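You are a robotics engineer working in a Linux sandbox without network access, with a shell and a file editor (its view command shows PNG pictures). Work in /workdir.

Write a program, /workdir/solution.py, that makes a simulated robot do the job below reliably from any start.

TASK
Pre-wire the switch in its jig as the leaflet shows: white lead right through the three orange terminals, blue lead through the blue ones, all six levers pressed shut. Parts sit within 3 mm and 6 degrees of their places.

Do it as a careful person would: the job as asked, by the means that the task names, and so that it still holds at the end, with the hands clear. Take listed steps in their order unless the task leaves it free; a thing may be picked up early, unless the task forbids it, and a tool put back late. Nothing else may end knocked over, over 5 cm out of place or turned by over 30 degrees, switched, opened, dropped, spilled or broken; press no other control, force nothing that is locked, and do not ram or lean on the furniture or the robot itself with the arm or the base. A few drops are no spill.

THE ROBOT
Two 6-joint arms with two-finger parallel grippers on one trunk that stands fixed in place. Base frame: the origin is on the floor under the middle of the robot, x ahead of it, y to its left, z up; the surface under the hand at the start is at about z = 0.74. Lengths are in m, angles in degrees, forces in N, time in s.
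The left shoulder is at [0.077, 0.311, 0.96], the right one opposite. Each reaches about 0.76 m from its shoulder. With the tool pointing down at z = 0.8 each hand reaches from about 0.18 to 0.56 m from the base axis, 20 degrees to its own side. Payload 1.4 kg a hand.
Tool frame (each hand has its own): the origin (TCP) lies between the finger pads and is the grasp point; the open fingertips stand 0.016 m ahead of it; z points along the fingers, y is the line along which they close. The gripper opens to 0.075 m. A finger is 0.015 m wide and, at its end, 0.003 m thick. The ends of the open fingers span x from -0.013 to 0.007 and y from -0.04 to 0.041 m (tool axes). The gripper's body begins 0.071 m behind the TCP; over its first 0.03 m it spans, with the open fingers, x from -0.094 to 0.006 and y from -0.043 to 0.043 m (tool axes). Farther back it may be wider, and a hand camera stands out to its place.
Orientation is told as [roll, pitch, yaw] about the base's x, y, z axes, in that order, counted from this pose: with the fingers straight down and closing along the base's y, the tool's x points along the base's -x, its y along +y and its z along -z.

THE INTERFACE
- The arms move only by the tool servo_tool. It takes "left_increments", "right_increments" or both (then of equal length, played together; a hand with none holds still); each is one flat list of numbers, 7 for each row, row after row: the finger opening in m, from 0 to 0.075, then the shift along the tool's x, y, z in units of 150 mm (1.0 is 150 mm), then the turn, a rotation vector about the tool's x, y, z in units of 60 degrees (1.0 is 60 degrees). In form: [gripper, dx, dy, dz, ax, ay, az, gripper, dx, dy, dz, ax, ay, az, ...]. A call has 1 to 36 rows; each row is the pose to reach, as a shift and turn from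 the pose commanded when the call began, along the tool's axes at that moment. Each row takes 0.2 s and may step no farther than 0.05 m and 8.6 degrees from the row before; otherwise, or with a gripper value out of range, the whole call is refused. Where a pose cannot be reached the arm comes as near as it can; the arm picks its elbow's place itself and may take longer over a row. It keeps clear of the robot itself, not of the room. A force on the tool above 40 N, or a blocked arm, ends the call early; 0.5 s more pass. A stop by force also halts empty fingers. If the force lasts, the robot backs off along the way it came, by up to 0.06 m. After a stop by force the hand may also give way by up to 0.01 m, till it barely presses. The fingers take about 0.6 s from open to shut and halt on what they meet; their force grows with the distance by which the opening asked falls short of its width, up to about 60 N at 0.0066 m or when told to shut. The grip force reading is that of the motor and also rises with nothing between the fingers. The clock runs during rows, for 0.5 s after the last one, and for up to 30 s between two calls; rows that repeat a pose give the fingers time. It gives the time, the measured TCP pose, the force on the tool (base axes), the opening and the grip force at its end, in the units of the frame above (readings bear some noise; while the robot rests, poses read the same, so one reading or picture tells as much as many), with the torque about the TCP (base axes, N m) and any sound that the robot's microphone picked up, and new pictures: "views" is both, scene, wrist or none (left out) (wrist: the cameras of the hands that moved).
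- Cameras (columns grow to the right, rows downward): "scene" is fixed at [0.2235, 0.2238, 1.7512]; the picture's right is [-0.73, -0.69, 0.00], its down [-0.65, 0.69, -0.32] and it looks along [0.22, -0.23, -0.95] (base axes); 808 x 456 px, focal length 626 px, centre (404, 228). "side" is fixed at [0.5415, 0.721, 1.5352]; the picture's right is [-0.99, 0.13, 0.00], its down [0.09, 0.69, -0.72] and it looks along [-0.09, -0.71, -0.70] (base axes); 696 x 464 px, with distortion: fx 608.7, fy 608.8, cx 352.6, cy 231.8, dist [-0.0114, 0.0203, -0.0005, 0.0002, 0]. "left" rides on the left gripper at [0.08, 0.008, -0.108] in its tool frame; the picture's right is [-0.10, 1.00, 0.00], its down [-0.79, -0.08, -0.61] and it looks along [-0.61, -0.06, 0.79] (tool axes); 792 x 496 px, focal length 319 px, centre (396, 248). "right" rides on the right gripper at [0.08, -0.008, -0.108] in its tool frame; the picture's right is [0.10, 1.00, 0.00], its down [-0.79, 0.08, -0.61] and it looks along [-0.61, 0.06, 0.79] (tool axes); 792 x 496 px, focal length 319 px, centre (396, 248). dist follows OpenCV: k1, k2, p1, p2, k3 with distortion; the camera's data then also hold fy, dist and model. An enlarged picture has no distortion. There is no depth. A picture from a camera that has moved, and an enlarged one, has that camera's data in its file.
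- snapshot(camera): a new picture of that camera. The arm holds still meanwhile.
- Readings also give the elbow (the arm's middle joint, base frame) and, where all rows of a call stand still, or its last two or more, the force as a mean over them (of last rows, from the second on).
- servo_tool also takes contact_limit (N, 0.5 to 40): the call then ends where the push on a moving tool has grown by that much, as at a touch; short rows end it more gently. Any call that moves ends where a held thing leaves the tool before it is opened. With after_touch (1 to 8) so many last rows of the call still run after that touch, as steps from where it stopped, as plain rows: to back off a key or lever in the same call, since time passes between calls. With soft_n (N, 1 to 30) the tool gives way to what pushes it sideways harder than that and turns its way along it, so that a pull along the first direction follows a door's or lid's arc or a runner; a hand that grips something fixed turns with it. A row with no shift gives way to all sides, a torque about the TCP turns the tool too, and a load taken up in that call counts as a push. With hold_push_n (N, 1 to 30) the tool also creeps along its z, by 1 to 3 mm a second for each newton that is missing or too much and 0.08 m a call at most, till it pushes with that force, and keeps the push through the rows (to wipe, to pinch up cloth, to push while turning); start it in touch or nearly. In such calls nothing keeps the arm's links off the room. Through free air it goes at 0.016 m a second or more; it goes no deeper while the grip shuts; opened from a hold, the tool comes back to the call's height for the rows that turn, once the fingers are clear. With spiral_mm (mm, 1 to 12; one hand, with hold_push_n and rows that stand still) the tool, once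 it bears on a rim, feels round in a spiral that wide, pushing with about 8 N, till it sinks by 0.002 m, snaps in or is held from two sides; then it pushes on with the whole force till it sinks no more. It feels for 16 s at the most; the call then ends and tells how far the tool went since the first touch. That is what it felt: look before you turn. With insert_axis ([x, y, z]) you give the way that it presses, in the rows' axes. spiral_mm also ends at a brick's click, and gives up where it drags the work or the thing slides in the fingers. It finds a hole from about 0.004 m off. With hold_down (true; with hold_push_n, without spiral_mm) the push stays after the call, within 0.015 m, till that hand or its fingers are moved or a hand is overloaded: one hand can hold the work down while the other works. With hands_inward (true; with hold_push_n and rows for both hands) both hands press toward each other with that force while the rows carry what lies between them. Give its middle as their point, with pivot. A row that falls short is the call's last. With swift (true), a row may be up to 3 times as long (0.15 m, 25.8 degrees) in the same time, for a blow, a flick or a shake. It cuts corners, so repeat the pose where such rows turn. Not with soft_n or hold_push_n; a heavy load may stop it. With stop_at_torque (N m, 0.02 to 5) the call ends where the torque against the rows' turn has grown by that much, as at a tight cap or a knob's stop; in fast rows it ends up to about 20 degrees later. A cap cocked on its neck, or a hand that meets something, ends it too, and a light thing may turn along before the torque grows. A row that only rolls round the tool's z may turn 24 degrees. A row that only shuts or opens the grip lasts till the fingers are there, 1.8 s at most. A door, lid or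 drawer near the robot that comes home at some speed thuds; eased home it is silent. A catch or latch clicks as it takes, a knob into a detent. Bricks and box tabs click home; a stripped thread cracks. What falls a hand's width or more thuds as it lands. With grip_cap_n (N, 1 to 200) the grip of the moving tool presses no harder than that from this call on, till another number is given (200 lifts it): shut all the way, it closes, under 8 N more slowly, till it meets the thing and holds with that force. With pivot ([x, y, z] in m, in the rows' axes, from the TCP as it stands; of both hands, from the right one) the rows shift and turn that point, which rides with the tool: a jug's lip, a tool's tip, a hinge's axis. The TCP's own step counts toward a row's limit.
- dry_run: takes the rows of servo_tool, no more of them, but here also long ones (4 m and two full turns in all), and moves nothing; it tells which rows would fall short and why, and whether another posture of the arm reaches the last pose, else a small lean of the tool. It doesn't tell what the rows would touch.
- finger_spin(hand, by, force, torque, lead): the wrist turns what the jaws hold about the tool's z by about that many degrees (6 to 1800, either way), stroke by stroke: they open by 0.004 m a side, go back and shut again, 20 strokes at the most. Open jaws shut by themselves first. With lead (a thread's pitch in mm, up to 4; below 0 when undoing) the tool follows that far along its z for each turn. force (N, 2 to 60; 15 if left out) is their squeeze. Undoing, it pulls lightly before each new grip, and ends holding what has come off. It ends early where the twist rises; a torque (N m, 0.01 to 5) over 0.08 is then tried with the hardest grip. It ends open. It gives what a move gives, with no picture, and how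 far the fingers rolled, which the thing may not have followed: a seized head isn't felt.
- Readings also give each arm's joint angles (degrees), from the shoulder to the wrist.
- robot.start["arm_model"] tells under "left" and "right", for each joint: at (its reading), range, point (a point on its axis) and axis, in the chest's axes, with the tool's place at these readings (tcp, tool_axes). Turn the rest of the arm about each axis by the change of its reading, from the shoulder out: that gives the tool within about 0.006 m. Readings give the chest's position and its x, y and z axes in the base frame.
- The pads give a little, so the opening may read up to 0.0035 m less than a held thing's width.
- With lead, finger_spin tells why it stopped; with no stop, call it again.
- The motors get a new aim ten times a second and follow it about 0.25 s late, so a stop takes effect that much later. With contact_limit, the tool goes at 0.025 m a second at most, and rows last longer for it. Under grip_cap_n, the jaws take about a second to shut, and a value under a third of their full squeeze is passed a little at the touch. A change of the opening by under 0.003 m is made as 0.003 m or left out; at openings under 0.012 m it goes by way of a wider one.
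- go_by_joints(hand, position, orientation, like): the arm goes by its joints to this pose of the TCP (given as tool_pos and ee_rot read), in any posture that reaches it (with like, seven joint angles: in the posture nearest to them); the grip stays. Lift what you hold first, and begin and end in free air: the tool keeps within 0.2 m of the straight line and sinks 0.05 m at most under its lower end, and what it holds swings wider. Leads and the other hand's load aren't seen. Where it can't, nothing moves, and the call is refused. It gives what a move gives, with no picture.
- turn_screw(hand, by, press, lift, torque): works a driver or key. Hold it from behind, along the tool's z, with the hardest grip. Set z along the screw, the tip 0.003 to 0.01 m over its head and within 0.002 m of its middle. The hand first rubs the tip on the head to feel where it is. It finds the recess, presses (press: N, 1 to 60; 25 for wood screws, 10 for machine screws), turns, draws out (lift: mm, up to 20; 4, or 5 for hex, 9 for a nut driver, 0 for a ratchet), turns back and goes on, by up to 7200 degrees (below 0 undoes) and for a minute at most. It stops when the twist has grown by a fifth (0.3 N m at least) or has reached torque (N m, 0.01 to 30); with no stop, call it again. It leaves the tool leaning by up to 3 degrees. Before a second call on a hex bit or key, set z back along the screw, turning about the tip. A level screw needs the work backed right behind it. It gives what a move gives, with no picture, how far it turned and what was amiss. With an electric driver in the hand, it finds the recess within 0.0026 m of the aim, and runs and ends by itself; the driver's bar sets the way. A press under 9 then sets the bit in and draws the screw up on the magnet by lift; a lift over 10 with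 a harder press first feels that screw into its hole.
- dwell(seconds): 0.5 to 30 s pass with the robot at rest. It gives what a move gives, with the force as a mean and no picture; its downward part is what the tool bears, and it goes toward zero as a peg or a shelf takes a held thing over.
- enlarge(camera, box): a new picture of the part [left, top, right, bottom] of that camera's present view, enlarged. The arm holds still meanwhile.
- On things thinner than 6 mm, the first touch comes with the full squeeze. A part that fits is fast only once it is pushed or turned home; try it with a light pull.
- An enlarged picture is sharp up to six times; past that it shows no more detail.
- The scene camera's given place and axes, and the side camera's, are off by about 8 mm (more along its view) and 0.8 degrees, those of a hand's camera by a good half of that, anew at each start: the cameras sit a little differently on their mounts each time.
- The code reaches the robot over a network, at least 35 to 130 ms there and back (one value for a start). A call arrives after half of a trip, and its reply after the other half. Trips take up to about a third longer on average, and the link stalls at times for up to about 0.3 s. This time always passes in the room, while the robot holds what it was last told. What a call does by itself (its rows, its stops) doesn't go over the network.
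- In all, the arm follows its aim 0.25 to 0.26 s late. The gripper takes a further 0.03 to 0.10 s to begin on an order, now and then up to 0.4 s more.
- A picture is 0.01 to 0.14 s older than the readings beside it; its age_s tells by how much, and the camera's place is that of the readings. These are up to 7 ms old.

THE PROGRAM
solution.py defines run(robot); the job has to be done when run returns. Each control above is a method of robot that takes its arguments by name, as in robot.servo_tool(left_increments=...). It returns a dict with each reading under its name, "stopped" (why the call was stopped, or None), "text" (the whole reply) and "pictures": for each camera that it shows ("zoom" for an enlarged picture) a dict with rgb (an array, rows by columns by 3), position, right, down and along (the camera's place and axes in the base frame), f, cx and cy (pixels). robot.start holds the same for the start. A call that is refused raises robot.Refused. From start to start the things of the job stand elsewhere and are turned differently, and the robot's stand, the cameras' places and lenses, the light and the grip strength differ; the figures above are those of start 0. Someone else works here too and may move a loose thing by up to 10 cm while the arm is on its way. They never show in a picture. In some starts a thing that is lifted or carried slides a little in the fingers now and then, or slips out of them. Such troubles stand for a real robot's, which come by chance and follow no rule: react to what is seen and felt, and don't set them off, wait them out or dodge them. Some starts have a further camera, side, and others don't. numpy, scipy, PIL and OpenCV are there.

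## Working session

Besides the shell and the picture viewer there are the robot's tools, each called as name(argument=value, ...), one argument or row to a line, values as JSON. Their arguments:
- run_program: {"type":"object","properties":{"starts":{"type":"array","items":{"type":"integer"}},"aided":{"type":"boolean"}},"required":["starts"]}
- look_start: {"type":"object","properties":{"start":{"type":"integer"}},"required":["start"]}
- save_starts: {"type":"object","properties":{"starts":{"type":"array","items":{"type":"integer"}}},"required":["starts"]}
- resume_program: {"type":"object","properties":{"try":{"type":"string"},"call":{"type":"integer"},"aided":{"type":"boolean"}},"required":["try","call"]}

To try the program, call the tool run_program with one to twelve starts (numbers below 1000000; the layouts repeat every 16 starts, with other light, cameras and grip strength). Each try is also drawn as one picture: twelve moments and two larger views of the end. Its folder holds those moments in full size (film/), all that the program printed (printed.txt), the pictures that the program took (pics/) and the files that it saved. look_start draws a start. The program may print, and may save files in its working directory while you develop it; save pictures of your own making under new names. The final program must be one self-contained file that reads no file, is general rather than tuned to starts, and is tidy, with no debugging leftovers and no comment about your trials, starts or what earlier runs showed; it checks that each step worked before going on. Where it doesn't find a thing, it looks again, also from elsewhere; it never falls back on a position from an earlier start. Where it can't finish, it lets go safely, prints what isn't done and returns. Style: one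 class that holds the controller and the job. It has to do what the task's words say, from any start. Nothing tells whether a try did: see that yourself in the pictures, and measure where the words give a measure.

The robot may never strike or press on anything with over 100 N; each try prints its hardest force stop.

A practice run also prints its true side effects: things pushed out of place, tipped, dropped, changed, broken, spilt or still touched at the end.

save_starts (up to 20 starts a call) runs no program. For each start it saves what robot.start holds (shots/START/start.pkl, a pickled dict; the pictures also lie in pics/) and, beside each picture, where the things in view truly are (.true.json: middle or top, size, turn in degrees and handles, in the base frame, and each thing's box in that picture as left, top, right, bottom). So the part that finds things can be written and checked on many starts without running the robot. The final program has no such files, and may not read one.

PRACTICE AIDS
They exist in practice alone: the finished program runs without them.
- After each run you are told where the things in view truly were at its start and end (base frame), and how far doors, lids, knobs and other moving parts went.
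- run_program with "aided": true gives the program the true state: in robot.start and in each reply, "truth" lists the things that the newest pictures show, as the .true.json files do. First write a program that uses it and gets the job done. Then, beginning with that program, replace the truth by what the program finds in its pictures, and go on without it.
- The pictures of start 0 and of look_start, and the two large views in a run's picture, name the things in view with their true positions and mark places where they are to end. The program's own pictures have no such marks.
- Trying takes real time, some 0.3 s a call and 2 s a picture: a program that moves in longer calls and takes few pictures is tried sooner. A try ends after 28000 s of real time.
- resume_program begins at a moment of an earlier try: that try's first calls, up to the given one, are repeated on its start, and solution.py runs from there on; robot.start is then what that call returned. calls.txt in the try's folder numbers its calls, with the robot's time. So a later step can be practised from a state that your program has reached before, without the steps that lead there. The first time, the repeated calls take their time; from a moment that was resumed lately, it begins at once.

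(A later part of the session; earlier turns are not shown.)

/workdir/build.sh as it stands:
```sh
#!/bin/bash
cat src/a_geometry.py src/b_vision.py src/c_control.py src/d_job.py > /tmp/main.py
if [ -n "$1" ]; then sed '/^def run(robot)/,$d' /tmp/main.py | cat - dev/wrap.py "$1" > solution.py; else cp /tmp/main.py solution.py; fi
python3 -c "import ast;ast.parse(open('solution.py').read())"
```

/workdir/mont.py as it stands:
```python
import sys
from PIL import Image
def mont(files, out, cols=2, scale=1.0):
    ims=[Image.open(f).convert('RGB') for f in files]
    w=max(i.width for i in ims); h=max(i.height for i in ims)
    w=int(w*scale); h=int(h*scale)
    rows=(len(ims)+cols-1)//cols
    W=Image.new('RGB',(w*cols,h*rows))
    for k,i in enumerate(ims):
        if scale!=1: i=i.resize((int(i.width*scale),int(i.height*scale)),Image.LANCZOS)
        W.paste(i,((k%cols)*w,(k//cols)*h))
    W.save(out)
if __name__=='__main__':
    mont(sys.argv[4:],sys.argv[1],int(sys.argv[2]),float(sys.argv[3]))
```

run_program(
  starts=[512,513,514,515,516,517,518,519],
)

```text
start 512: the program ran to its end; ended at 415 s after 253 calls; force stops 0; side effects: none; picture: runs/059_start512/film.png
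truly, at the start (base frame, m): lever-terminal switch middle [0.519, 0.211, 0.754], turned 152.0 degrees; white bridge lead middle [0.452, -0.14, 0.765], turned -90.0 degrees; blue bridge lead middle [0.408, -0.14, 0.765], turned -90.0 degrees; grey bell push module middle [0.42, 0.44, 0.757], turned -90.0 degrees; white socket module middle [0.42, 0.385, 0.757], turned -90.0 degrees; cream switch module middle [0.42, 0.33, 0.757], turned -90.0 degrees; red pigtail middle [0.511, 0.434, 0.788], turned -90.0 degrees; brown pigtail middle [0.512, 0.402, 0.788], turned -90.0 degrees; white pigtail middle [0.512, 0.368, 0.788], turned -90.0 degrees; blue pigtail middle [0.547, 0.433, 0.788], turned -90.0 degrees; green pigtail middle [0.547, 0.4, 0.788], turned -90.0 degrees; black pigtail middle [0.548, 0.368, 0.788], turned -90.0 degrees; yellow pigtail middle [0.548, 0.336, 0.788], turned -90.0 degrees; first blue terminal lever middle [0.506, 0.229, 0.776], turned to 60.0 degrees (shut 0.0, open 60.0); first orange terminal lever middle [0.498, 0.212, 0.776], turned to 60.0 degrees (shut 0.0, open 60.0); white face plate middle [0.44, 0.755, 0.757], turned -90.0 degrees
truly, at the end (base frame, m): lever-terminal switch middle [0.476, 0.051, 0.772], turned -90.0 degrees; white bridge lead middle [0.486, 0.02, 0.781], turned -91.0 degrees; blue bridge lead middle [0.464, 0.02, 0.781], turned -91.0 degrees; grey bell push module middle [0.42, 0.44, 0.757], turned -90.0 degrees; white socket module middle [0.42, 0.385, 0.757], turned -90.0 degrees; cream switch module middle [0.42, 0.33, 0.757], turned -90.0 degrees; red pigtail middle [0.511, 0.434, 0.788], turned -90.0 degrees; brown pigtail middle [0.512, 0.402, 0.788], turned -90.0 degrees; white pigtail middle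 [0.512, 0.368, 0.788], turned -90.0 degrees; blue pigtail middle [0.547, 0.433, 0.788], turned -90.0 degrees; green pigtail middle [0.547, 0.4, 0.788], turned -90.0 degrees; black pigtail middle [0.548, 0.368, 0.788], turned -90.0 degrees; yellow pigtail middle [0.548, 0.336, 0.788], turned -90.0 degrees; white face plate middle [0.44, 0.755, 0.757], turned -90.0 degrees; first blue terminal lever middle [0.462, 0.031, 0.787], turned to 0.0 degrees (shut 0.0, open 60.0); first orange terminal lever middle [0.489, 0.031, 0.787], turned to -0.0 degrees (shut 0.0, open 60.0)
truly, parts that move: first blue terminal lever turns from 0 (shut) to 60 (open) degrees: 60 at the start, 0 to 60 on the way, 0 at the end; first orange terminal lever turns from 0 (shut) to 60 (open) degrees: 60 at the start, 0 to 60 on the way, -0 at the end; second orange terminal lever turns from 0 (shut) to 60 (open) degrees: 60 at the start, 0 to 60 on the way, -0 at the end; third orange terminal lever turns from 0 (shut) to 60 (open) degrees: 60 at the start, 0 to 60 on the way, 0 at the end; second blue terminal lever turns from 0 (shut) to 60 (open) degrees: 60 at the start, 0 to 60 on the way, 0 at the end; third blue terminal lever turns from 0 (shut) to 60 (open) degrees: 60 at the start, 0 to 60 on the way, 0 at the end

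start 513: the program ran to its end; ended at 433 s after 254 calls; force stops 0; side effects: none; picture: runs/059_start513/film.png
truly, at the start (base frame, m): lever-terminal switch middle [0.557, 0.097, 0.754], turned -2.0 degrees; white bridge lead middle [0.452, -0.24, 0.765], turned -90.0 degrees; blue bridge lead middle [0.408, -0.24, 0.765], turned -90.0 degrees; grey bell push module middle [0.42, 0.34, 0.757], turned -90.0 degrees; white socket module middle [0.42, 0.285, 0.757], turned -90.0 degrees; red pigtail middle [0.511, 0.334, 0.788], turned -90.0 degrees; brown pigtail middle [0.512, 0.302, 0.788], turned -90.0 degrees; cream switch module middle [0.42, 0.23, 0.757], turned -90.0 degrees; blue pigtail middle [0.547, 0.333, 0.788], turned -90.0 degrees; green pigtail middle [0.547, 0.3, 0.788], turned -90.0 degrees; white face plate middle [0.44, 0.655, 0.757], turned -90.0 degrees; third orange terminal lever middle [0.537, 0.107, 0.776], turned to 60.0 degrees (shut 0.0, open 60.0); second orange terminal lever middle [0.557, 0.106, 0.776], turned to 60.0 degrees (shut 0.0, open 60.0); third blue terminal lever middle [0.537, 0.088, 0.776], turned to 60.0 degrees (shut 0.0, open 60.0)
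truly, at the end (base frame, m): lever-terminal switch middle [0.476, -0.049, 0.772], turned -90.0 degrees; white bridge lead middle [0.486, -0.08, 0.781], turned -90.0 degrees; blue bridge lead middle [0.464, -0.08, 0.781], turned -91.0 degrees; grey bell push module middle [0.42, 0.34, 0.757], turned -90.0 degrees; white socket module middle [0.42, 0.285, 0.757], turned -90.0 degrees; red pigtail middle [0.511, 0.334, 0.788], turned -90.0 degrees; cream switch module middle [0.42, 0.23, 0.757], turned -90.0 degrees; white face plate middle [0.44, 0.655, 0.757], turned -90.0 degrees; brown pigtail middle [0.512, 0.302, 0.788], turned -90.0 degrees; first blue terminal lever middle [0.462, -0.069, 0.787], turned to -0.0 degrees (shut 0.0, open 60.0); second blue terminal lever middle [0.462, -0.049, 0.787], turned to 0.0 degrees (shut 0.0, open 60.0); blue pigtail middle [0.547, 0.333, 0.788], turned -90.0 degrees; white pigtail middle [0.512, 0.268, 0.788], turned -90.0 degrees; first orange terminal lever middle [0.489, -0.069, 0.787], turned to -0.0 degrees (shut 0.0, open 60.0); green pigtail middle [0.547, 0.3, 0.788], turned -90.0 degrees; third blue terminal lever middle [0.462, -0.03, 0.787], turned to 0.0 degrees (shut 0.0, open 60.0)
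truly, parts that move: third orange terminal lever turns from 0 (shut) to 60 (open) degrees: 60 at the start, 0 to 60 on the way, -0 at the end; second orange terminal lever turns from 0 (shut) to 60 (open) degrees: 60 at the start, 0 to 60 on the way, -0 at the end; third blue terminal lever turns from 0 (shut) to 60 (open) degrees: 60 at the start, 0 to 60 on the way, 0 at the end; second blue terminal lever turns from 0 (shut) to 60 (open) degrees: 60 at the start, 0 to 60 on the way, 0 at the end; first blue terminal lever turns from 0 (shut) to 60 (open) degrees: 60 at the start, 0 to 60 on the way, -0 at the end; first orange terminal lever turns from 0 (shut) to 60 (open) degrees: 60 at the start, 0 to 60 on the way, -0 at the end

start 514: the program ran to its end; ended at 462 s after 273 calls; force stops 0; side effects: none; picture: runs/059_start514/film.png
truly, at the start (base frame, m): lever-terminal switch middle [0.438, 0.062, 0.754], turned 129.0 degrees; white bridge lead middle [0.452, -0.29, 0.765], turned -90.0 degrees; blue bridge lead middle [0.408, -0.29, 0.765], turned -90.0 degrees; grey bell push module middle [0.42, 0.29, 0.757], turned -90.0 degrees; white socket module middle [0.42, 0.235, 0.757], turned -90.0 degrees; red pigtail middle [0.511, 0.284, 0.788], turned -90.0 degrees; brown pigtail middle [0.512, 0.252, 0.788], turned -90.0 degrees; cream switch module middle [0.42, 0.18, 0.757], turned -90.0 degrees; blue pigtail middle [0.547, 0.284, 0.788], turned -90.0 degrees; white pigtail middle [0.512, 0.218, 0.788], turned -90.0 degrees; green pigtail middle [0.547, 0.25, 0.788], turned -90.0 degrees; white face plate middle [0.44, 0.605, 0.757], turned -90.0 degrees; black pigtail middle [0.548, 0.218, 0.788], turned -90.0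 degrees; yellow pigtail middle [0.548, 0.186, 0.788], turned -90.0 degrees; first blue terminal lever middle [0.433, 0.083, 0.776], turned to 60.0 degrees (shut 0.0, open 60.0); first orange terminal lever middle [0.418, 0.071, 0.776], turned to 60.0 degrees (shut 0.0, open 60.0)
truly, at the end (base frame, m): lever-terminal switch middle [0.476, -0.1, 0.772], turned -90.0 degrees; white bridge lead middle [0.486, -0.131, 0.781], turned -91.0 degrees; blue bridge lead middle [0.465, -0.131, 0.781], turned -90.0 degrees; grey bell push module middle [0.42, 0.29, 0.757], turned -90.0 degrees; white face plate middle [0.44, 0.605, 0.757], turned -90.0 degrees; first blue terminal lever middle [0.462, -0.12, 0.787], turned to 0.0 degrees (shut 0.0, open 60.0); second blue terminal lever middle [0.462, -0.1, 0.787], turned to 0.0 degrees (shut 0.0, open 60.0); first orange terminal lever middle [0.489, -0.12, 0.787], turned to -0.0 degrees (shut 0.0, open 60.0); third blue terminal lever middle [0.462, -0.081, 0.787], turned to 0.0 degrees (shut 0.0, open 60.0); white socket module middle [0.42, 0.235, 0.757], turned -90.0 degrees; second orange terminal lever middle [0.489, -0.1, 0.787], turned to -0.0 degrees (shut 0.0, open 60.0); red pigtail middle [0.511, 0.284, 0.788], turned -90.0 degrees; third orange terminal lever middle [0.489, -0.081, 0.787], turned to 0.0 degrees (shut 0.0, open 60.0); brown pigtail middle [0.512, 0.252, 0.788], turned -90.0 degrees; cream switch module middle [0.42, 0.18, 0.757], turned -90.0 degrees; blue pigtail middle [0.547, 0.284, 0.788], turned -90.0 degrees
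truly, parts that move: first blue terminal lever turns from 0 (shut) to 60 (open) degrees: 60 at the start, 0 to 60 on the way, 0 at the end; first orange terminal lever turns from 0 (shut) to 60 (open) degrees: 60 at the start, 0 to 60 on the way, -0 at the end; third orange terminal lever turns from 0 (shut) to 60 (open) degrees: 60 at the start, 0 to 60 on the way, 0 at the end; second orange terminal lever turns from 0 (shut) to 60 (open) degrees: 60 at the start, 0 to 60 on the way, -0 at the end; third blue terminal lever turns from 0 (shut) to 60 (open) degrees: 60 at the start, 0 to 60 on the way, 0 at the end; second blue terminal lever turns from 0 (shut) to 60 (open) degrees: 60 at the start, 0 to 60 on the way, 0 at the end

start 515: the program ran to its end; ended at 436 s after 266 calls; force stops 0; side effects: none; picture: runs/059_start515/film.png
truly, at the start (base frame, m): lever-terminal switch middle [0.497, 0.185, 0.754], turned -147.0 degrees; white bridge lead middle [0.502, -0.19, 0.765], turned -90.0 degrees; blue bridge lead middle [0.458, -0.19, 0.765], turned -90.0 degrees; grey bell push module middle [0.47, 0.39, 0.757], turned -90.0 degrees; white socket module middle [0.47, 0.335, 0.757], turned -90.0 degrees; cream switch module middle [0.47, 0.28, 0.757], turned -90.0 degrees; red pigtail middle [0.561, 0.384, 0.788], turned -90.0 degrees; brown pigtail middle [0.562, 0.353, 0.788], turned -90.0 degrees; white pigtail middle [0.562, 0.318, 0.788], turned -90.0 degrees; blue pigtail middle [0.597, 0.384, 0.788], turned -90.0 degrees; green pigtail middle [0.597, 0.35, 0.788], turned -90.0 degrees; first blue terminal lever middle [0.475, 0.182, 0.776], turned to 60.0 degrees (shut 0.0, open 60.0); second blue terminal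 lever middle [0.492, 0.193, 0.776], turned to 60.0 degrees (shut 0.0, open 60.0); third blue terminal lever middle [0.508, 0.203, 0.776], turned to 60.0 degrees (shut 0.0, open 60.0); black pigtail middle [0.598, 0.318, 0.788], turned -90.0 degrees; first orange terminal lever middle [0.486, 0.166, 0.776], turned to 60.0 degrees (shut 0.0, open 60.0)
truly, at the end (base frame, m): lever-terminal switch middle [0.525, 0.0, 0.772], turned -89.0 degrees; white bridge lead middle [0.536, -0.031, 0.781], turned -89.0 degrees; blue bridge lead middle [0.514, -0.031, 0.781], turned -90.0 degrees; grey bell push module middle [0.47, 0.39, 0.757], turned -90.0 degrees; white socket module middle [0.47, 0.335, 0.757], turned -90.0 degrees; cream switch module middle [0.47, 0.28, 0.757], turned -90.0 degrees; red pigtail middle [0.561, 0.384, 0.788], turned -90.0 degrees; brown pigtail middle [0.562, 0.353, 0.788], turned -90.0 degrees; white pigtail middle [0.562, 0.318, 0.788], turned -90.0 degrees; blue pigtail middle [0.597, 0.384, 0.788], turned -90.0 degrees; green pigtail middle [0.597, 0.35, 0.788], turned -90.0 degrees; first blue terminal lever middle [0.511, -0.02, 0.787], turned to 0.0 degrees (shut 0.0, open 60.0); white face plate middle [0.49, 0.705, 0.757], turned -90.0 degrees; black pigtail middle [0.598, 0.318, 0.788], turned -90.0 degrees; second blue terminal lever middle [0.511, 0.0, 0.787], turned to 0.0 degrees (shut 0.0, open 60.0); first orange terminal lever middle [0.539, -0.02, 0.787], turned to -0.0 degrees (shut 0.0, open 60.0)
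truly, parts that move: first blue terminal lever turns from 0 (shut) to 60 (open) degrees: 60 at the start, 0 to 60 on the way, 0 at the end; second blue terminal lever turns from 0 (shut) to 60 (open) degrees: 60 at the start, 0 to 60 on the way, 0 at the end; third blue terminal lever turns from 0 (shut) to 60 (open) degrees: 60 at the start, 0 to 60 on the way, 0 at the end; first orange terminal lever turns from 0 (shut) to 60 (open) degrees: 60 at the start, 0 to 60 on the way, -0 at the end; second orange terminal lever turns from 0 (shut) to 60 (open) degrees: 60 at the start, 0 to 60 on the way, -0 at the end; third orange terminal lever turns from 0 (shut) to 60 (open) degrees: 60 at the start, 0 to 60 on the way, -0 at the end

start 516: the program ran to its end; ended at 367 s after 224 calls; force stops 0; side effects: none; picture: runs/059_start516/film.png
truly, at the start (base frame, m): lever-terminal switch middle [0.504, 0.208, 0.754], turned -54.0 degrees; white bridge lead middle [0.502, -0.14, 0.765], turned -90.0 degrees; blue bridge lead middle [0.458, -0.14, 0.765], turned -90.0 degrees; grey bell push module middle [0.47, 0.44, 0.757], turned -90.0 degrees; white socket module middle [0.47, 0.385, 0.757], turned -90.0 degrees; cream switch module middle [0.47, 0.33, 0.757], turned -90.0 degrees; red pigtail middle [0.561, 0.434, 0.788], turned -90.0 degrees; brown pigtail middle [0.561, 0.403, 0.788], turned -90.0 degrees; white pigtail middle [0.562, 0.368, 0.788], turned -90.0 degrees; blue pigtail middle [0.597, 0.434, 0.788], turned -90.0 degrees; third blue terminal lever middle [0.485, 0.218, 0.776], turned to 60.0 degrees (shut 0.0, open 60.0); third orange terminal lever middle [0.5, 0.229, 0.776], turned to 60.0 degrees (shut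 0.0, open 60.0); green pigtail middle [0.597, 0.4, 0.788], turned -90.0 degrees; black pigtail middle [0.598, 0.368, 0.788], turned -90.0 degrees; second blue terminal lever middle [0.496, 0.203, 0.776], turned to 60.0 degrees (shut 0.0, open 60.0); yellow pigtail middle [0.598, 0.336, 0.788], turned -90.0 degrees
truly, at the end (base frame, m): lever-terminal switch middle [0.525, 0.051, 0.772], turned -91.0 degrees; white bridge lead middle [0.536, 0.02, 0.781], turned -90.0 degrees; blue bridge lead middle [0.513, 0.02, 0.781], turned -91.0 degrees; grey bell push module middle [0.47, 0.44, 0.757], turned -90.0 degrees; white socket module middle [0.47, 0.385, 0.757], turned -90.0 degrees; cream switch module middle [0.47, 0.33, 0.757], turned -90.0 degrees; red pigtail middle [0.561, 0.434, 0.788], turned -90.0 degrees; brown pigtail middle [0.561, 0.403, 0.788], turned -90.0 degrees; white pigtail middle [0.562, 0.368, 0.788], turned -90.0 degrees; blue pigtail middle [0.597, 0.434, 0.788], turned -90.0 degrees; green pigtail middle [0.597, 0.4, 0.788], turned -90.0 degrees; black pigtail middle [0.598, 0.368, 0.788], turned -90.0 degrees; yellow pigtail middle [0.598, 0.336, 0.788], turned -90.0 degrees; first blue terminal lever middle [0.511, 0.031, 0.787], turned to 0.0 degrees (shut 0.0, open 60.0); white face plate middle [0.49, 0.755, 0.757], turned -90.0 degrees; second blue terminal lever middle [0.511, 0.051, 0.787], turned to 0.0 degrees (shut 0.0, open 60.0)
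truly, parts that move: third blue terminal lever turns from 0 (shut) to 60 (open) degrees: 60 at the start, 0 to 60 on the way, 0.1 at the end; third orange terminal lever turns from 0 (shut) to 60 (open) degrees: 60 at the start, 0 to 60 on the way, -0 at the end; second blue terminal lever turns from 0 (shut) to 60 (open) degrees: 60 at the start, 0 to 60 on the way, 0 at the end; second orange terminal lever turns from 0 (shut) to 60 (open) degrees: 60 at the start, 0 to 60 on the way, -0 at the end; first blue terminal lever turns from 0 (shut) to 60 (open) degrees: 60 at the start, 0 to 60 on the way, 0 at the end; first orange terminal lever turns from 0 (shut) to 60 (open) degrees: 60 at the start, 0 to 60 on the way, -0 at the end

start 517: the program ran to its end; ended at 425 s after 259 calls; force stops 0; side effects: none; picture: runs/059_start517/film.png
truly, at the start (base frame, m): lever-terminal switch middle [0.423, 0.184, 0.754], turned 98.0 degrees; white bridge lead middle [0.452, -0.19, 0.765], turned -90.0 degrees; blue bridge lead middle [0.408, -0.19, 0.765], turned -90.0 degrees; grey bell push module middle [0.42, 0.39, 0.757], turned -90.0 degrees; white socket module middle [0.42, 0.335, 0.757], turned -90.0 degrees; red pigtail middle [0.511, 0.384, 0.788], turned -90.0 degrees; cream switch module middle [0.42, 0.28, 0.757], turned -90.0 degrees; brown pigtail middle [0.512, 0.352, 0.788], turned -90.0 degrees; white pigtail middle [0.512, 0.318, 0.788], turned -90.0 degrees; blue pigtail middle [0.547, 0.383, 0.788], turned -90.0 degrees; first orange terminal lever middle [0.411, 0.202, 0.776], turned to 60.0 degrees (shut 0.0, open 60.0); green pigtail middle [0.547, 0.35, 0.788], turned -90.0 degrees; first blue terminal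 lever middle [0.43, 0.205, 0.776], turned to 60.0 degrees (shut 0.0, open 60.0); black pigtail middle [0.548, 0.318, 0.788], turned -90.0 degrees; second orange terminal lever middle [0.414, 0.183, 0.776], turned to 60.0 degrees (shut 0.0, open 60.0); second blue terminal lever middle [0.432, 0.185, 0.776], turned to 60.0 degrees (shut 0.0, open 60.0)
truly, at the end (base frame, m): lever-terminal switch middle [0.476, 0.0, 0.772], turned -90.0 degrees; white bridge lead middle [0.486, -0.03, 0.781], turned -91.0 degrees; blue bridge lead middle [0.464, -0.03, 0.781], turned -91.0 degrees; grey bell push module middle [0.42, 0.39, 0.757], turned -90.0 degrees; white socket module middle [0.42, 0.335, 0.757], turned -90.0 degrees; cream switch module middle [0.42, 0.28, 0.757], turned -90.0 degrees; red pigtail middle [0.511, 0.384, 0.788], turned -90.0 degrees; brown pigtail middle [0.512, 0.352, 0.788], turned -90.0 degrees; white pigtail middle [0.512, 0.318, 0.788], turned -90.0 degrees; blue pigtail middle [0.547, 0.383, 0.788], turned -90.0 degrees; green pigtail middle [0.547, 0.35, 0.788], turned -90.0 degrees; black pigtail middle [0.548, 0.318, 0.788], turned -90.0 degrees; white face plate middle [0.44, 0.705, 0.757], turned -90.0 degrees; yellow pigtail middle [0.548, 0.286, 0.788], turned -90.0 degrees; first blue terminal lever middle [0.462, -0.019, 0.787], turned to 0.0 degrees (shut 0.0, open 60.0); second blue terminal lever middle [0.462, 0.0, 0.787], turned to 0.0 degrees (shut 0.0, open 60.0)
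truly, parts that move: first orange terminal lever turns from 0 (shut) to 60 (open) degrees: 60 at the start, 0 to 60 on the way, -0 at the end; first blue terminal lever turns from 0 (shut) to 60 (open) degrees: 60 at the start, 0 to 60 on the way, 0 at the end; second orange terminal lever turns from 0 (shut) to 60 (open) degrees: 60 at the start, 0 to 60 on the way, -0 at the end; second blue terminal lever turns from 0 (shut) to 60 (open) degrees: 60 at the start, 0 to 60 on the way, 0 at the end; third orange terminal lever turns from 0 (shut) to 60 (open) degrees: 60 at the start, 0 to 60 on the way, 0 at the end; third blue terminal lever turns from 0 (shut) to 60 (open) degrees: 60 at the start, 0 to 60 on the way, 0 at the end

start 518: the program ran to its end; ended at 629 s after 367 calls; force stops 0; side effects: none; picture: runs/059_start518/film.png
truly, at the start (base frame, m): lever-terminal switch middle [0.567, 0.193, 0.754], turned 163.0 degrees; white bridge lead middle [0.502, -0.19, 0.765], turned -90.0 degrees; blue bridge lead middle [0.458, -0.19, 0.765], turned -90.0 degrees; grey bell push module middle [0.47, 0.39, 0.757], turned -90.0 degrees; white socket module middle [0.47, 0.335, 0.757], turned -90.0 degrees; cream switch module middle [0.47, 0.28, 0.757], turned -90.0 degrees; red pigtail middle [0.561, 0.384, 0.788], turned -90.0 degrees; brown pigtail middle [0.562, 0.353, 0.788], turned -90.0 degrees; white pigtail middle [0.562, 0.318, 0.788], turned -90.0 degrees; blue pigtail middle [0.597, 0.384, 0.788], turned -90.0 degrees; green pigtail middle [0.597, 0.35, 0.788], turned -90.0 degrees; black pigtail middle [0.598, 0.318, 0.788], turned -90.0 degrees; yellow pigtail middle [0.598, 0.286, 0.788], turned -90.0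 degrees; white face plate middle [0.49, 0.705, 0.757], turned -90.0 degrees; first blue terminal lever middle [0.552, 0.207, 0.776], turned to 60.0 degrees (shut 0.0, open 60.0); first orange terminal lever middle [0.546, 0.19, 0.776], turned to 60.0 degrees (shut 0.0, open 60.0)
truly, at the end (base frame, m): lever-terminal switch middle [0.526, 0.0, 0.772], turned -90.0 degrees; white bridge lead middle [0.536, -0.03, 0.781], turned -91.0 degrees; blue bridge lead middle [0.514, -0.03, 0.781], turned -91.0 degrees; grey bell push module middle [0.47, 0.39, 0.757], turned -90.0 degrees; white socket module middle [0.47, 0.335, 0.757], turned -90.0 degrees; cream switch module middle [0.47, 0.28, 0.757], turned -90.0 degrees; red pigtail middle [0.561, 0.384, 0.788], turned -90.0 degrees; brown pigtail middle [0.562, 0.353, 0.788], turned -90.0 degrees; white pigtail middle [0.562, 0.318, 0.788], turned -90.0 degrees; blue pigtail middle [0.597, 0.384, 0.788], turned -90.0 degrees; green pigtail middle [0.597, 0.35, 0.788], turned -90.0 degrees; white face plate middle [0.49, 0.705, 0.757], turned -90.0 degrees; first blue terminal lever middle [0.512, -0.019, 0.787], turned to 0.0 degrees (shut 0.0, open 60.0); black pigtail middle [0.598, 0.318, 0.788], turned -90.0 degrees; second blue terminal lever middle [0.512, 0.0, 0.787], turned to 0.0 degrees (shut 0.0, open 60.0); yellow pigtail middle [0.598, 0.286, 0.788], turned -90.0 degrees
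truly, parts that move: first blue terminal lever turns from 0 (shut) to 60 (open) degrees: 60 at the start, 0 to 60 on the way, 0 at the end; first orange terminal lever turns from 0 (shut) to 60 (open) degrees: 60 at the start, 0 to 60 on the way, -0 at the end; second orange terminal lever turns from 0 (shut) to 60 (open) degrees: 60 at the start, 0 to 60 on the way, -0 at the end; third orange terminal lever turns from 0 (shut) to 60 (open) degrees: 60 at the start, 0 to 60 on the way, -0 at the end; second blue terminal lever turns from 0 (shut) to 60 (open) degrees: 60 at the start, 0 to 60 on the way, 0 at the end; third blue terminal lever turns from 0 (shut) to 60 (open) degrees: 60 at the start, 0 to 60 on the way, 0 at the end

start 519: the program ran to its end; ended at 454 s after 277 calls; force stops 0; side effects: none; picture: runs/059_start519/film.png
truly, at the start (base frame, m): lever-terminal switch middle [0.509, 0.111, 0.754], turned 69.0 degrees; white bridge lead middle [0.502, -0.24, 0.765], turned -90.0 degrees; blue bridge lead middle [0.458, -0.24, 0.765], turned -90.0 degrees; grey bell push module middle [0.47, 0.34, 0.757], turned -90.0 degrees; white socket module middle [0.47, 0.285, 0.757], turned -90.0 degrees; cream switch module middle [0.47, 0.23, 0.757], turned -90.0 degrees; red pigtail middle [0.561, 0.334, 0.788], turned -90.0 degrees; brown pigtail middle [0.562, 0.303, 0.788], turned -90.0 degrees; blue pigtail middle [0.597, 0.334, 0.788], turned -90.0 degrees; green pigtail middle [0.597, 0.3, 0.788], turned -90.0 degrees; white face plate middle [0.49, 0.655, 0.757], turned -90.0 degrees; black pigtail middle [0.598, 0.268, 0.788], turned -90.0 degrees; yellow pigtail middle [0.598, 0.236, 0.788], turned -90.0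 degrees; first orange terminal lever middle [0.507, 0.133, 0.776], turned to 60.0 degrees (shut 0.0, open 60.0); second orange terminal lever middle [0.5, 0.115, 0.776], turned to 60.0 degrees (shut 0.0, open 60.0); first blue terminal lever middle [0.525, 0.126, 0.776], turned to 60.0 degrees (shut 0.0, open 60.0)
truly, at the end (base frame, m): lever-terminal switch middle [0.525, -0.05, 0.772], turned -89.0 degrees; white bridge lead middle [0.537, -0.081, 0.781], turned -90.0 degrees; blue bridge lead middle [0.515, -0.081, 0.781], turned -88.0 degrees; grey bell push module middle [0.47, 0.34, 0.757], turned -90.0 degrees; white socket module middle [0.47, 0.285, 0.757], turned -90.0 degrees; cream switch module middle [0.47, 0.23, 0.757], turned -90.0 degrees; white face plate middle [0.49, 0.655, 0.757], turned -90.0 degrees; red pigtail middle [0.561, 0.334, 0.788], turned -90.0 degrees; first blue terminal lever middle [0.512, -0.07, 0.787], turned to -0.0 degrees (shut 0.0, open 60.0); brown pigtail middle [0.562, 0.303, 0.788], turned -90.0 degrees; second blue terminal lever middle [0.511, -0.05, 0.787], turned to 0.0 degrees (shut 0.0, open 60.0); first orange terminal lever middle [0.539, -0.069, 0.787], turned to -0.0 degrees (shut 0.0, open 60.0); white pigtail middle [0.562, 0.268, 0.788], turned -90.0 degrees; third blue terminal lever middle [0.511, -0.031, 0.787], turned to 0.0 degrees (shut 0.0, open 60.0); blue pigtail middle [0.597, 0.334, 0.788], turned -90.0 degrees; second orange terminal lever middle [0.539, -0.05, 0.787], turned to -0.0 degrees (shut 0.0, open 60.0)
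truly, parts that move: first orange terminal lever turns from 0 (shut) to 60 (open) degrees: 60 at the start, 0 to 60 on the way, -0 at the end; second orange terminal lever turns from 0 (shut) to 60 (open) degrees: 60 at the start, 0 to 60 on the way, -0 at the end; first blue terminal lever turns from 0 (shut) to 60 (open) degrees: 60 at the start, 0 to 60 on the way, -0 at the end; third orange terminal lever turns from 0 (shut) to 60 (open) degrees: 60 at the start, 0 to 60 on the way, 0 at the end; third blue terminal lever turns from 0 (shut) to 60 (open) degrees: 60 at the start, 0 to 60 on the way, 0 at the end; second blue terminal lever turns from 0 (shut) to 60 (open) degrees: 60 at the start, 0 to 60 on the way, 0 at the end
```

View /workdir/runs/059_start518/film.png

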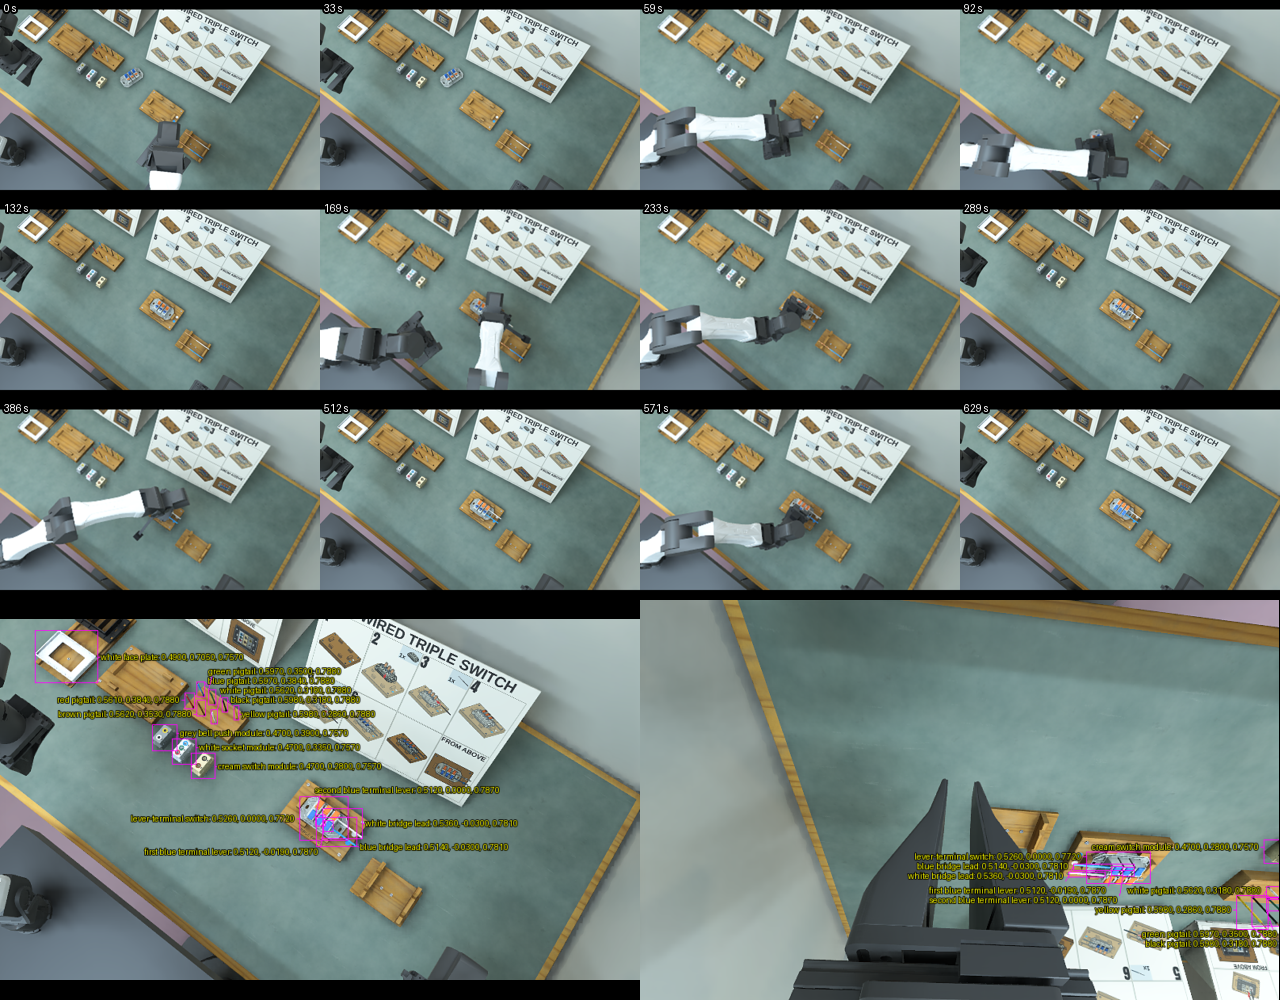

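```bash
cd /workdir && cat runs/059_start518/printed.txt; ls runs/059_start518/pics | wc -l; ls runs/059_start518/pics | sed -n '1,400p' | grep -v json | tr '\n' ' ' | cut -c1-1500; echo; awk '{printf "%s:%s ", $2, substr($4,1,2)}' runs/059_start518/calls.txt | cut -c1-3300
```

```text
252
000_left.png 000_right.png 000_scene.png 000_side.png 007_zoom.png 009_zoom.png 010_scene.png 011_zoom.png 012_zoom.png 013_zoom.png 014_zoom.png 017_zoom.png 021_zoom.png 024_zoom.png 025_zoom.png 026_zoom.png 027_scene.png 031_zoom.png 033_zoom.png 040_zoom.png 044_zoom.png 046_zoom.png 057_zoom.png 062_zoom.png 063_zoom.png 064_zoom.png 065_scene.png 069_zoom.png 071_zoom.png 078_zoom.png 082_zoom.png 084_zoom.png 091_zoom.png 094_zoom.png 095_zoom.png 096_zoom.png 097_scene.png 100_zoom.png 103_zoom.png 110_zoom.png 112_zoom.png 116_zoom.png 117_zoom.png 120_zoom.png 121_zoom.png 125_zoom.png 126_zoom.png 128_zoom.png 129_zoom.png 131_zoom.png 132_zoom.png 134_zoom.png 135_zoom.png 138_zoom.png 139_zoom.png 143_zoom.png 147_zoom.png 148_zoom.png 149_zoom.png 150_scene.png 153_zoom.png 157_zoom.png 166_zoom.png 172_zoom.png 183_zoom.png 189_zoom.png 198_zoom.png 200_zoom.png 201_zoom.png 202_zoom.png 203_scene.png 206_zoom.png 208_zoom.png 215_zoom.png 217_zoom.png 220_zoom.png 221_zoom.png 225_zoom.png 226_zoom.png 228_zoom.png 229_zoom.png 231_zoom.png 232_zoom.png 234_zoom.png 235_zoom.png 237_zoom.png 238_zoom.png 242_zoom.png 246_zoom.png 247_zoom.png 248_zoom.png 249_scene.png 252_zoom.png 260_zoom.png 267_zoom.png 277_zoom.png 290_zoom.png 302_zoom.png 313_zoom.png 315_zoom.png 316_zoom.png 317_zoom.png 318_scene.png 321_zoom.png 323_zoom.png 328_zoom.png 331_zoom.png 334_zoom.png 340_zoom.png 342_zoom.png 343_zoom.png 344_zoom.png 345_scene.png 348_zoom.png 353_zoo

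2.9:se 3.6:go 5.4:se 6.2:go 7.1:se 7.2:en 8.2:se 8.3:en 8.4:sn 9.0:en 10.2:en 11.1:en 11.8:en 18.5:se 18.6:en 24.1:se 28.3:se 28.3:en 32.6:se 32.7:en 32.9:en 33.0:en 33.1:sn 38.0:se 43.0:se 43.1:en 45.4:se 45.5:en 48.1:se 50.7:se 51.4:se 53.4:se 53.4:en 59.2:se 60.6:se 60.7:en 63.0:se 63.0:en 64.7:se 67.1:se 68.7:se 71.0:se 73.3:se 74.7:se 77.1:se 77.2:en 78.1:go 84.2:se 85.0:go 85.0:en 85.2:en 85.3:en 85.4:sn 86.7:se 92.5:se 92.5:en 94.9:se 94.9:en 97.6:se 101.3:se 102.7:se 104.7:se 104.7:en 111.7:se 113.0:se 113.1:en 115.4:se 115.4:en 117.3:se 119.7:se 121.8:se 123.2:se 125.7:se 125.7:en 131.6:se 131.7:en 131.8:en 131.9:en 132.1:sn 134.0:se 138.6:se 138.7:en 141.2:se 141.2:en 144.1:se 145.7:se 146.6:se 148.6:se 151.0:se 151.0:en 156.0:se 156.0:en 157.8:se 160.2:se 160.3:en 160.4:en 162.6:se 165.0:se 165.0:en 165.1:en 166.9:se 169.3:se 169.3:en 169.4:en 171.4:se 171.5:en 171.6:en 173.9:se 173.9:en 174.1:en 176.3:se 176.3:en 176.5:en 179.0:se 179.0:en 179.1:en 180.8:se 181.9:se 183.9:se 184.0:en 188.9:se 193.9:se 194.0:en 194.1:en 194.2:en 194.3:sn 196.6:se 202.6:se 202.7:en 205.8:se 208.2:se 208.3:en 210.5:se 211.9:se 213.3:se 220.9:se 222.1:se 223.9:se 225.6:se 225.7:en 228.9:se 231.3:se 233.1:se 235.4:se 235.5:en 237.3:se 239.7:se 241.7:se 243.0:se 244.0:se 251.6:se 252.7:se 254.5:se 256.1:se 256.1:en 259.3:se 261.7:se 263.2:se 265.6:se 265.7:en 267.9:se 269.3:se 270.2:se 277.8:se 278.8:se 280.6:se 282.3:se 282.4:en 288.4:se 288.4:en 288.7:en 288.9:en 289.1:sn 290.2:se 294.8:se 294.8:en 297.2:se 297.3:en 300.1:se 302.2:se 303.2:se 305.1:se 307.6:se 307.6:en 312.5:se 312.6:en 314.4:se 316.8:se 316.9:en 317.0:en 318.8:se 321.3:se 321.4:en 321.5:en 323.4:se 323.5:en 323.6:en 326.0:se 326.1:en 326.2:en 328.4:se 328.4:en 328.6:en 330.8:se 330.9:en 331.0:en 332.7:se 333.9:se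 335.8:se 335.9:en 340.9:se 345.4:se 345.5:en 345.9:en 346.0:en 346.1:sn 347.7:se 353.4:se 353.5:en 355.3:se 357.7:se 359.3:se 361.6:se 363.2:se 365.7:se 365.7:en 367.4:se 369.8:se 371.8:se 372.7:se 374.5:se 376.2:se 376.3:en 378.1:se 380.5:se 382.0:se 384.4:se 386.2:se 388.6:se 390.1:se 392.5:se 392.5:en 394.2:se 396.6:se 398.2:se 400.5:se 402.3:se 403.9:se 404.8:se 412.2:se 413.4:se 415.2:se 418.3:se 418.4:en 420.2:se 422.6:se 424.2:se 426.6:se 428.4:se 430.8:se 432.5:se 435.0:se 436.8:se 439.2:se 439.3:en 441.0:se 443.4:se 445.4:se 446.7:se 447.7:se 455.1:se 456.2:se 458.2:se 461.4:se 461.4:en 467.6:se 467.7:en 467.9:en 468.1:en 468.2:sn 470.4:se 476.0:se 476.0:en 478.2:se 478.3:en 481.0:se 484.7:se 486.1:se 488.1:se 488.1:en 491.0:se 492.4:se 492.4:en 494.9:se 495.0:en 497.0:se 499.3:se 501.3:se 502.7:se 505.0:se 505.1:en 511.2:se 511.2:en 511.6:en 511.8:en 511.9:sn 514.2:se 520.0:se 520.1:en 521.9:se 524.2:se 525.8:se 528.2:se 528.2:en 529.9:se 532.3:se 533.8:se 536.2:se 538.0:se 538.9:se 540.7:se 542.5:se 542.5:en 544.5:se 546.9:se 546.9:en 548.7:se 551.1:se 552.6:se 555.0:se 556.6:se 559.1:se 561.0:se 562.4:se 563.4:se 570.8:se 571.9:se 573.7:se 576.9:se 576.9:en 578.7:se 581.1:se 581.1:en 583.2:se 584.6:se 586.0:se 593.4:se 594.6:se 596.4:se 599.5:se 599.6:en 601.8:se 604.1:se 604.2:en 606.3:se 607.6:se 609.1:se 616.5:se 617.6:se 619.4:se 622.6:se 622.6:en 628.5:se 628.6:en 628.7:en 628.8:en 628.9:sn 
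```

```bash
cd /workdir && cat dev/verb.py | head; ./build.sh dev/verb.py; P=runs/059_start518/pics; python3 mont.py /tmp/m1.png 3 0.54 $P/252_zoom.png $P/260_zoom.png $P/267_zoom.png $P/277_zoom.png $P/290_zoom.png $P/313_zoom.png
```

```text
class X(Dbg):
    def take_lever(self, hand, lever, lean):
        self.verbose = True; ok = super().take_lever(hand, lever, lean); self.verbose = False
        arm = self.arms[hand]
        self.say('TAKE', ok, lever, 'err', (carry(inv(self.where('switch')) @ self.where(hand), PINCH) - carry(inv(self.where('switch')) @ self.pinch(lever, lean), PINCH)) * 1000,
                 'w %.1f' % (arm.opening * 1000), 'q', self.joints(hand) / DEG, 'lag', arm.lag.T / DEG)
        return ok
def run(robot):
    w = X(robot)
    try: w.work()
```

View /tmp/m1.png

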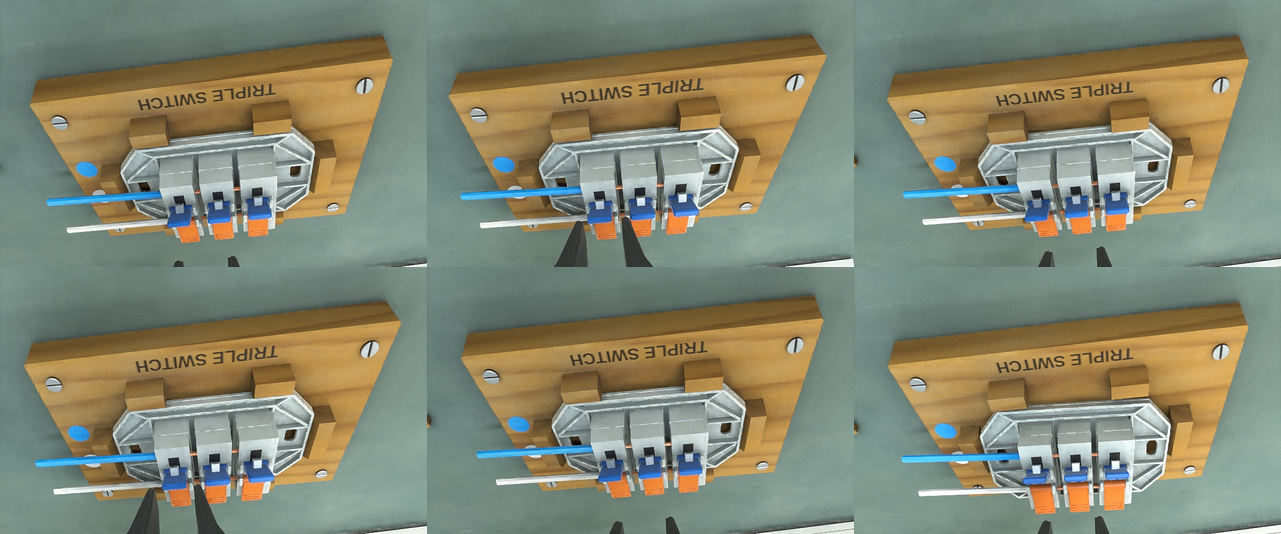

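run_program(
  starts=[518],
  aided=true,
)

```text
start 518: the program ran to its end; ended at 468 s after 281 calls; force stops 0; side effects: none; picture: runs/060_start518/film.png
truly, at the start (base frame, m): lever-terminal switch middle [0.567, 0.193, 0.754], turned 163.0 degrees; white bridge lead middle [0.502, -0.19, 0.765], turned -90.0 degrees; blue bridge lead middle [0.458, -0.19, 0.765], turned -90.0 degrees; grey bell push module middle [0.47, 0.39, 0.757], turned -90.0 degrees; white socket module middle [0.47, 0.335, 0.757], turned -90.0 degrees; cream switch module middle [0.47, 0.28, 0.757], turned -90.0 degrees; red pigtail middle [0.561, 0.384, 0.788], turned -90.0 degrees; brown pigtail middle [0.562, 0.353, 0.788], turned -90.0 degrees; white pigtail middle [0.562, 0.318, 0.788], turned -90.0 degrees; blue pigtail middle [0.597, 0.384, 0.788], turned -90.0 degrees; green pigtail middle [0.597, 0.35, 0.788], turned -90.0 degrees; black pigtail middle [0.598, 0.318, 0.788], turned -90.0 degrees; yellow pigtail middle [0.598, 0.286, 0.788], turned -90.0 degrees; white face plate middle [0.49, 0.705, 0.757], turned -90.0 degrees; first blue terminal lever middle [0.552, 0.207, 0.776], turned to 60.0 degrees (shut 0.0, open 60.0); first orange terminal lever middle [0.546, 0.19, 0.776], turned to 60.0 degrees (shut 0.0, open 60.0)
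truly, at the end (base frame, m): lever-terminal switch middle [0.525, 0.0, 0.772], turned -91.0 degrees; white bridge lead middle [0.536, -0.031, 0.781], turned -90.0 degrees; blue bridge lead middle [0.513, -0.031, 0.781], turned -91.0 degrees; grey bell push module middle [0.47, 0.39, 0.757], turned -90.0 degrees; white socket module middle [0.47, 0.335, 0.757], turned -90.0 degrees; cream switch module middle [0.47, 0.28, 0.757], turned -90.0 degrees; red pigtail middle [0.561, 0.384, 0.788], turned -90.0 degrees; brown pigtail middle [0.562, 0.353, 0.788], turned -90.0 degrees; white pigtail middle [0.562, 0.318, 0.788], turned -90.0 degrees; blue pigtail middle [0.597, 0.384, 0.788], turned -90.0 degrees; green pigtail middle [0.597, 0.35, 0.788], turned -90.0 degrees; first blue terminal lever middle [0.511, -0.019, 0.787], turned to 0.0 degrees (shut 0.0, open 60.0); white face plate middle [0.49, 0.705, 0.757], turned -90.0 degrees; black pigtail middle [0.598, 0.318, 0.788], turned -90.0 degrees; second blue terminal lever middle [0.511, 0.0, 0.787], turned to 0.0 degrees (shut 0.0, open 60.0); first orange terminal lever middle [0.539, -0.019, 0.787], turned to -0.0 degrees (shut 0.0, open 60.0)
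truly, parts that move: first blue terminal lever turns from 0 (shut) to 60 (open) degrees: 60 at the start, 0 to 60 on the way, 0 at the end; first orange terminal lever turns from 0 (shut) to 60 (open) degrees: 60 at the start, 0 to 60 on the way, -0 at the end; second orange terminal lever turns from 0 (shut) to 60 (open) degrees: 60 at the start, 0 to 60 on the way, -0 at the end; third orange terminal lever turns from 0 (shut) to 60 (open) degrees: 60 at the start, 0 to 60 on the way, -0 at the end; second blue terminal lever turns from 0 (shut) to 60 (open) degrees: 60 at the start, 0 to 60 on the way, 0 at the end; third blue terminal lever turns from 0 (shut) to 60 (open) degrees: 60 at the start, 0 to 60 on the way, 0 at the end
```

```bash
cd /workdir && grep -E "PLAN|TAKE|DOWN|ST \[|PRESS" runs/060_start518/dbg.txt | cut -c1-190 | grep -v "^ *\[" ; awk '$1>385 && $1<420' runs/060_start518/dbg.txt | grep follow | cut -c1-200 | head -14; grep -hE "PLAN" runs/058_*/dbg.txt | tr '\n' ';'
```

```text
 187.8 PLAN ('left', 62, 36)
 214.8 TAKE True (1, 19.5) err [0.25 0.16 0.44] w 9.8 q [ 43.6   48.44  97.09 -19.32 127.57  23.93] lag [[ 0.01 -0.06 -0.31 -0.31  0.09 -0.21]
 214.8 PRESS (1, 19.5)
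 214.8 DOWN [19.75 16.41 41.2 ] w 9.8
 222.4 ST [60, 17, 60, 60, 60, 60] [0.524, 0.001, 0.773] tilt 6
 241.5 TAKE True (1, 0) err [ 0.77 -0.63  1.14] w 9.8 q [ 41.93  46.05 101.76 -22.06 126.13  23.2 ] lag [[ 0.    0.02 -0.29 -0.4  -0.08 -0.22]
 241.5 PRESS (1, 0)
 241.5 DOWN [ 0.78 15.62 41.88] w 9.8
 249.1 ST [60, 0, 60, 24, 60, 60] [0.524, 0.0, 0.772] tilt 0
 276.8 TAKE True (1, -19.5) err [1.31 0.12 1.25] w 9.8 q [ 40.02  44.22 105.73 -25.02 124.44  21.61] lag [[-0.04 -0.02 -0.61 -0.11  0.03 -0.05]
 276.8 PRESS (1, -19.5)
 276.8 DOWN [-18.17  16.37  41.99] w 9.8
 284.4 ST [60, 0, 60, 0, 60, 24] [0.524, 0.0, 0.772] tilt 0
 356.7 PLAN ('left', 20, 40)
 390.2 TAKE True (-1, 19.5) err [ 0.23 -0.15  1.27] w 9.8 q [ 36.62  68.33  36.35  59.24 101.75  34.85] lag [[-0.05 -0.07 -0.13 -0.06  0.13 -0.13]
 390.2 PRESS (-1, 19.5)
 390.2 DOWN [ 19.73 -10.09  39.58] w 9.8
 397.6 ST [21, 0, 60, 0, 60, 0] [0.526, 0.0, 0.772] tilt 0
 417.1 TAKE True (-1, 0) err [0.95 0.34 1.44] w 9.8 q [ 34.94  62.64  47.47  53.18 100.97  32.47] lag [[-0.08 -0.01 -0.29  0.04  0.07 -0.09]
 417.1 PRESS (-1, 0)
 417.1 DOWN [ 0.96 -9.59 39.76] w 9.8
 424.5 ST [0, 0, 20, 0, 60, 0] [0.525, 0.0, 0.772] tilt 0
 447.8 TAKE True (-1, -19.5) err [1.07 0.49 0.87] w 9.8 q [ 33.11  58.75  55.11  49.08 100.4   30.87] lag [[-0.11 -0.05 -0.26  0.01  0.08 -0.07]
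 447.8 PRESS (-1, -19.5)
 447.8 DOWN [-18.42  -9.44  39.19] w 9.8
 455.3 ST [0, 0, 0, 0, 20, 0] [0.525, 0.0, 0.772] tilt 0
 385.9   follow left 6 to [502.82 -18.93 823.32] err [0.66 0.13 0.68] dq [-0.1  -0.05 -0.04 -0.03 -0.15  0.02] F [0.0, 0.2, -0.5] w 16.8 
 387.9   follow left 4 to [509.37 -18.91 812.04] err [ 0.25 -0.26  1.27] dq [ 0.02 -0.09 -0.08  0.05  0.03 -0.05] F [-1.8, 1.9, 0.0] w 16.8 
 405.7   follow left 2 to [489.83  -0.87 842.52] err [-0.84 -0.04 -0.29] dq [ 0.14 -0.1   0.26 -0.08  0.23 -0.06] F [-1.3, 0.6, -0.8] w 16.8 
 408.1   follow left 6 to [502.23   0.54 823.34] err [ 0.27 -0.86 -0.98] dq [ 0.02  0.33 -0.4   0.07 -0.17 -0.25] F [1.3, -2.1, 0.3] w 16.8 
 409.9   follow left 2 to [489.9   -0.86 842.54] err [1.17 1.39 1.05] dq [-0.18 -0.29  0.34 -0.3   0.01 -0.28] F [1.2, -0.6, -0.1] w 16.8 
 412.2   follow left 6 to [502.28   0.58 823.36] err [-1.4   0.38  0.96] dq [ 0.07 -0.42  0.57 -0.06  0.07  0.13] F [-1.2, 0.5, -0.6] w 16.8 
 414.3   follow left 4 to [508.83   0.52 812.07] err [ 0.1  -1.33  1.45] dq [ 0.1  -0.08 -0.15  0.02 -0.03  0.01] F [-0.7, 1.1, -0.2] w 16.8 
 142.2 PLAN ('right', 60, 38); 284.6 PLAN ('right', 16, 40); 138.7 PLAN ('left', 56, 40); 277.6 PLAN ('left', 12, 40); 153.7 PLAN ('left', 58, 40); 315.5 PLAN ('left', 14, 40); 135.0 PLAN ('left', 58, 40); 286.7 PLAN ('left', 14, 40); 179.3 PLAN ('right', 56, 40); 337.9 PLAN ('right', 12, 40); 192.4 PLAN ('left', 58, 40); 347.6 PLAN ('left', 14, 40); 146.0 PLAN ('left', 64, 36); 306.7 PLAN ('left', 22, 38); 179.6 PLAN ('left', 56, 40); 337.3 PLAN ('left', 12, 40);
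```

```bash
cd /workdir && awk '$2>368 && $2<460 {printf "%s=%s ", $1, $2}' runs/059_start518/calls.txt; cat > solution.py <<'EOF'
def run(robot):
    r = robot.snapshot(camera='left')
    for t in r.get('truth', []):
        if 'lever' in t['name'] or 'bridge' in t['name']: print(t['name'], t.get('centre'), t.get('yaw'), t.get('tilt'), t.get('now'))
    print({k: v for k, v in robot.start.items() if k.startswith('left')})
    robot.enlarge(camera='left', box=[250, 150, 550, 340])
EOF
```

```text
228=369.8 229=371.8 230=372.7 231=374.5 232=376.2 233=376.3 234=378.1 235=380.5 236=382.0 237=384.4 238=386.2 239=388.6 240=390.1 241=392.5 242=392.5 243=394.2 244=396.6 245=398.2 246=400.5 247=402.3 248=403.9 249=404.8 250=412.2 251=413.4 252=415.2 253=418.3 254=418.4 255=420.2 256=422.6 257=424.2 258=426.6 259=428.4 260=430.8 261=432.5 262=435.0 263=436.8 264=439.2 265=439.3 266=441.0 267=443.4 268=445.4 269=446.7 270=447.7 271=455.1 272=456.2 273=458.2 
```

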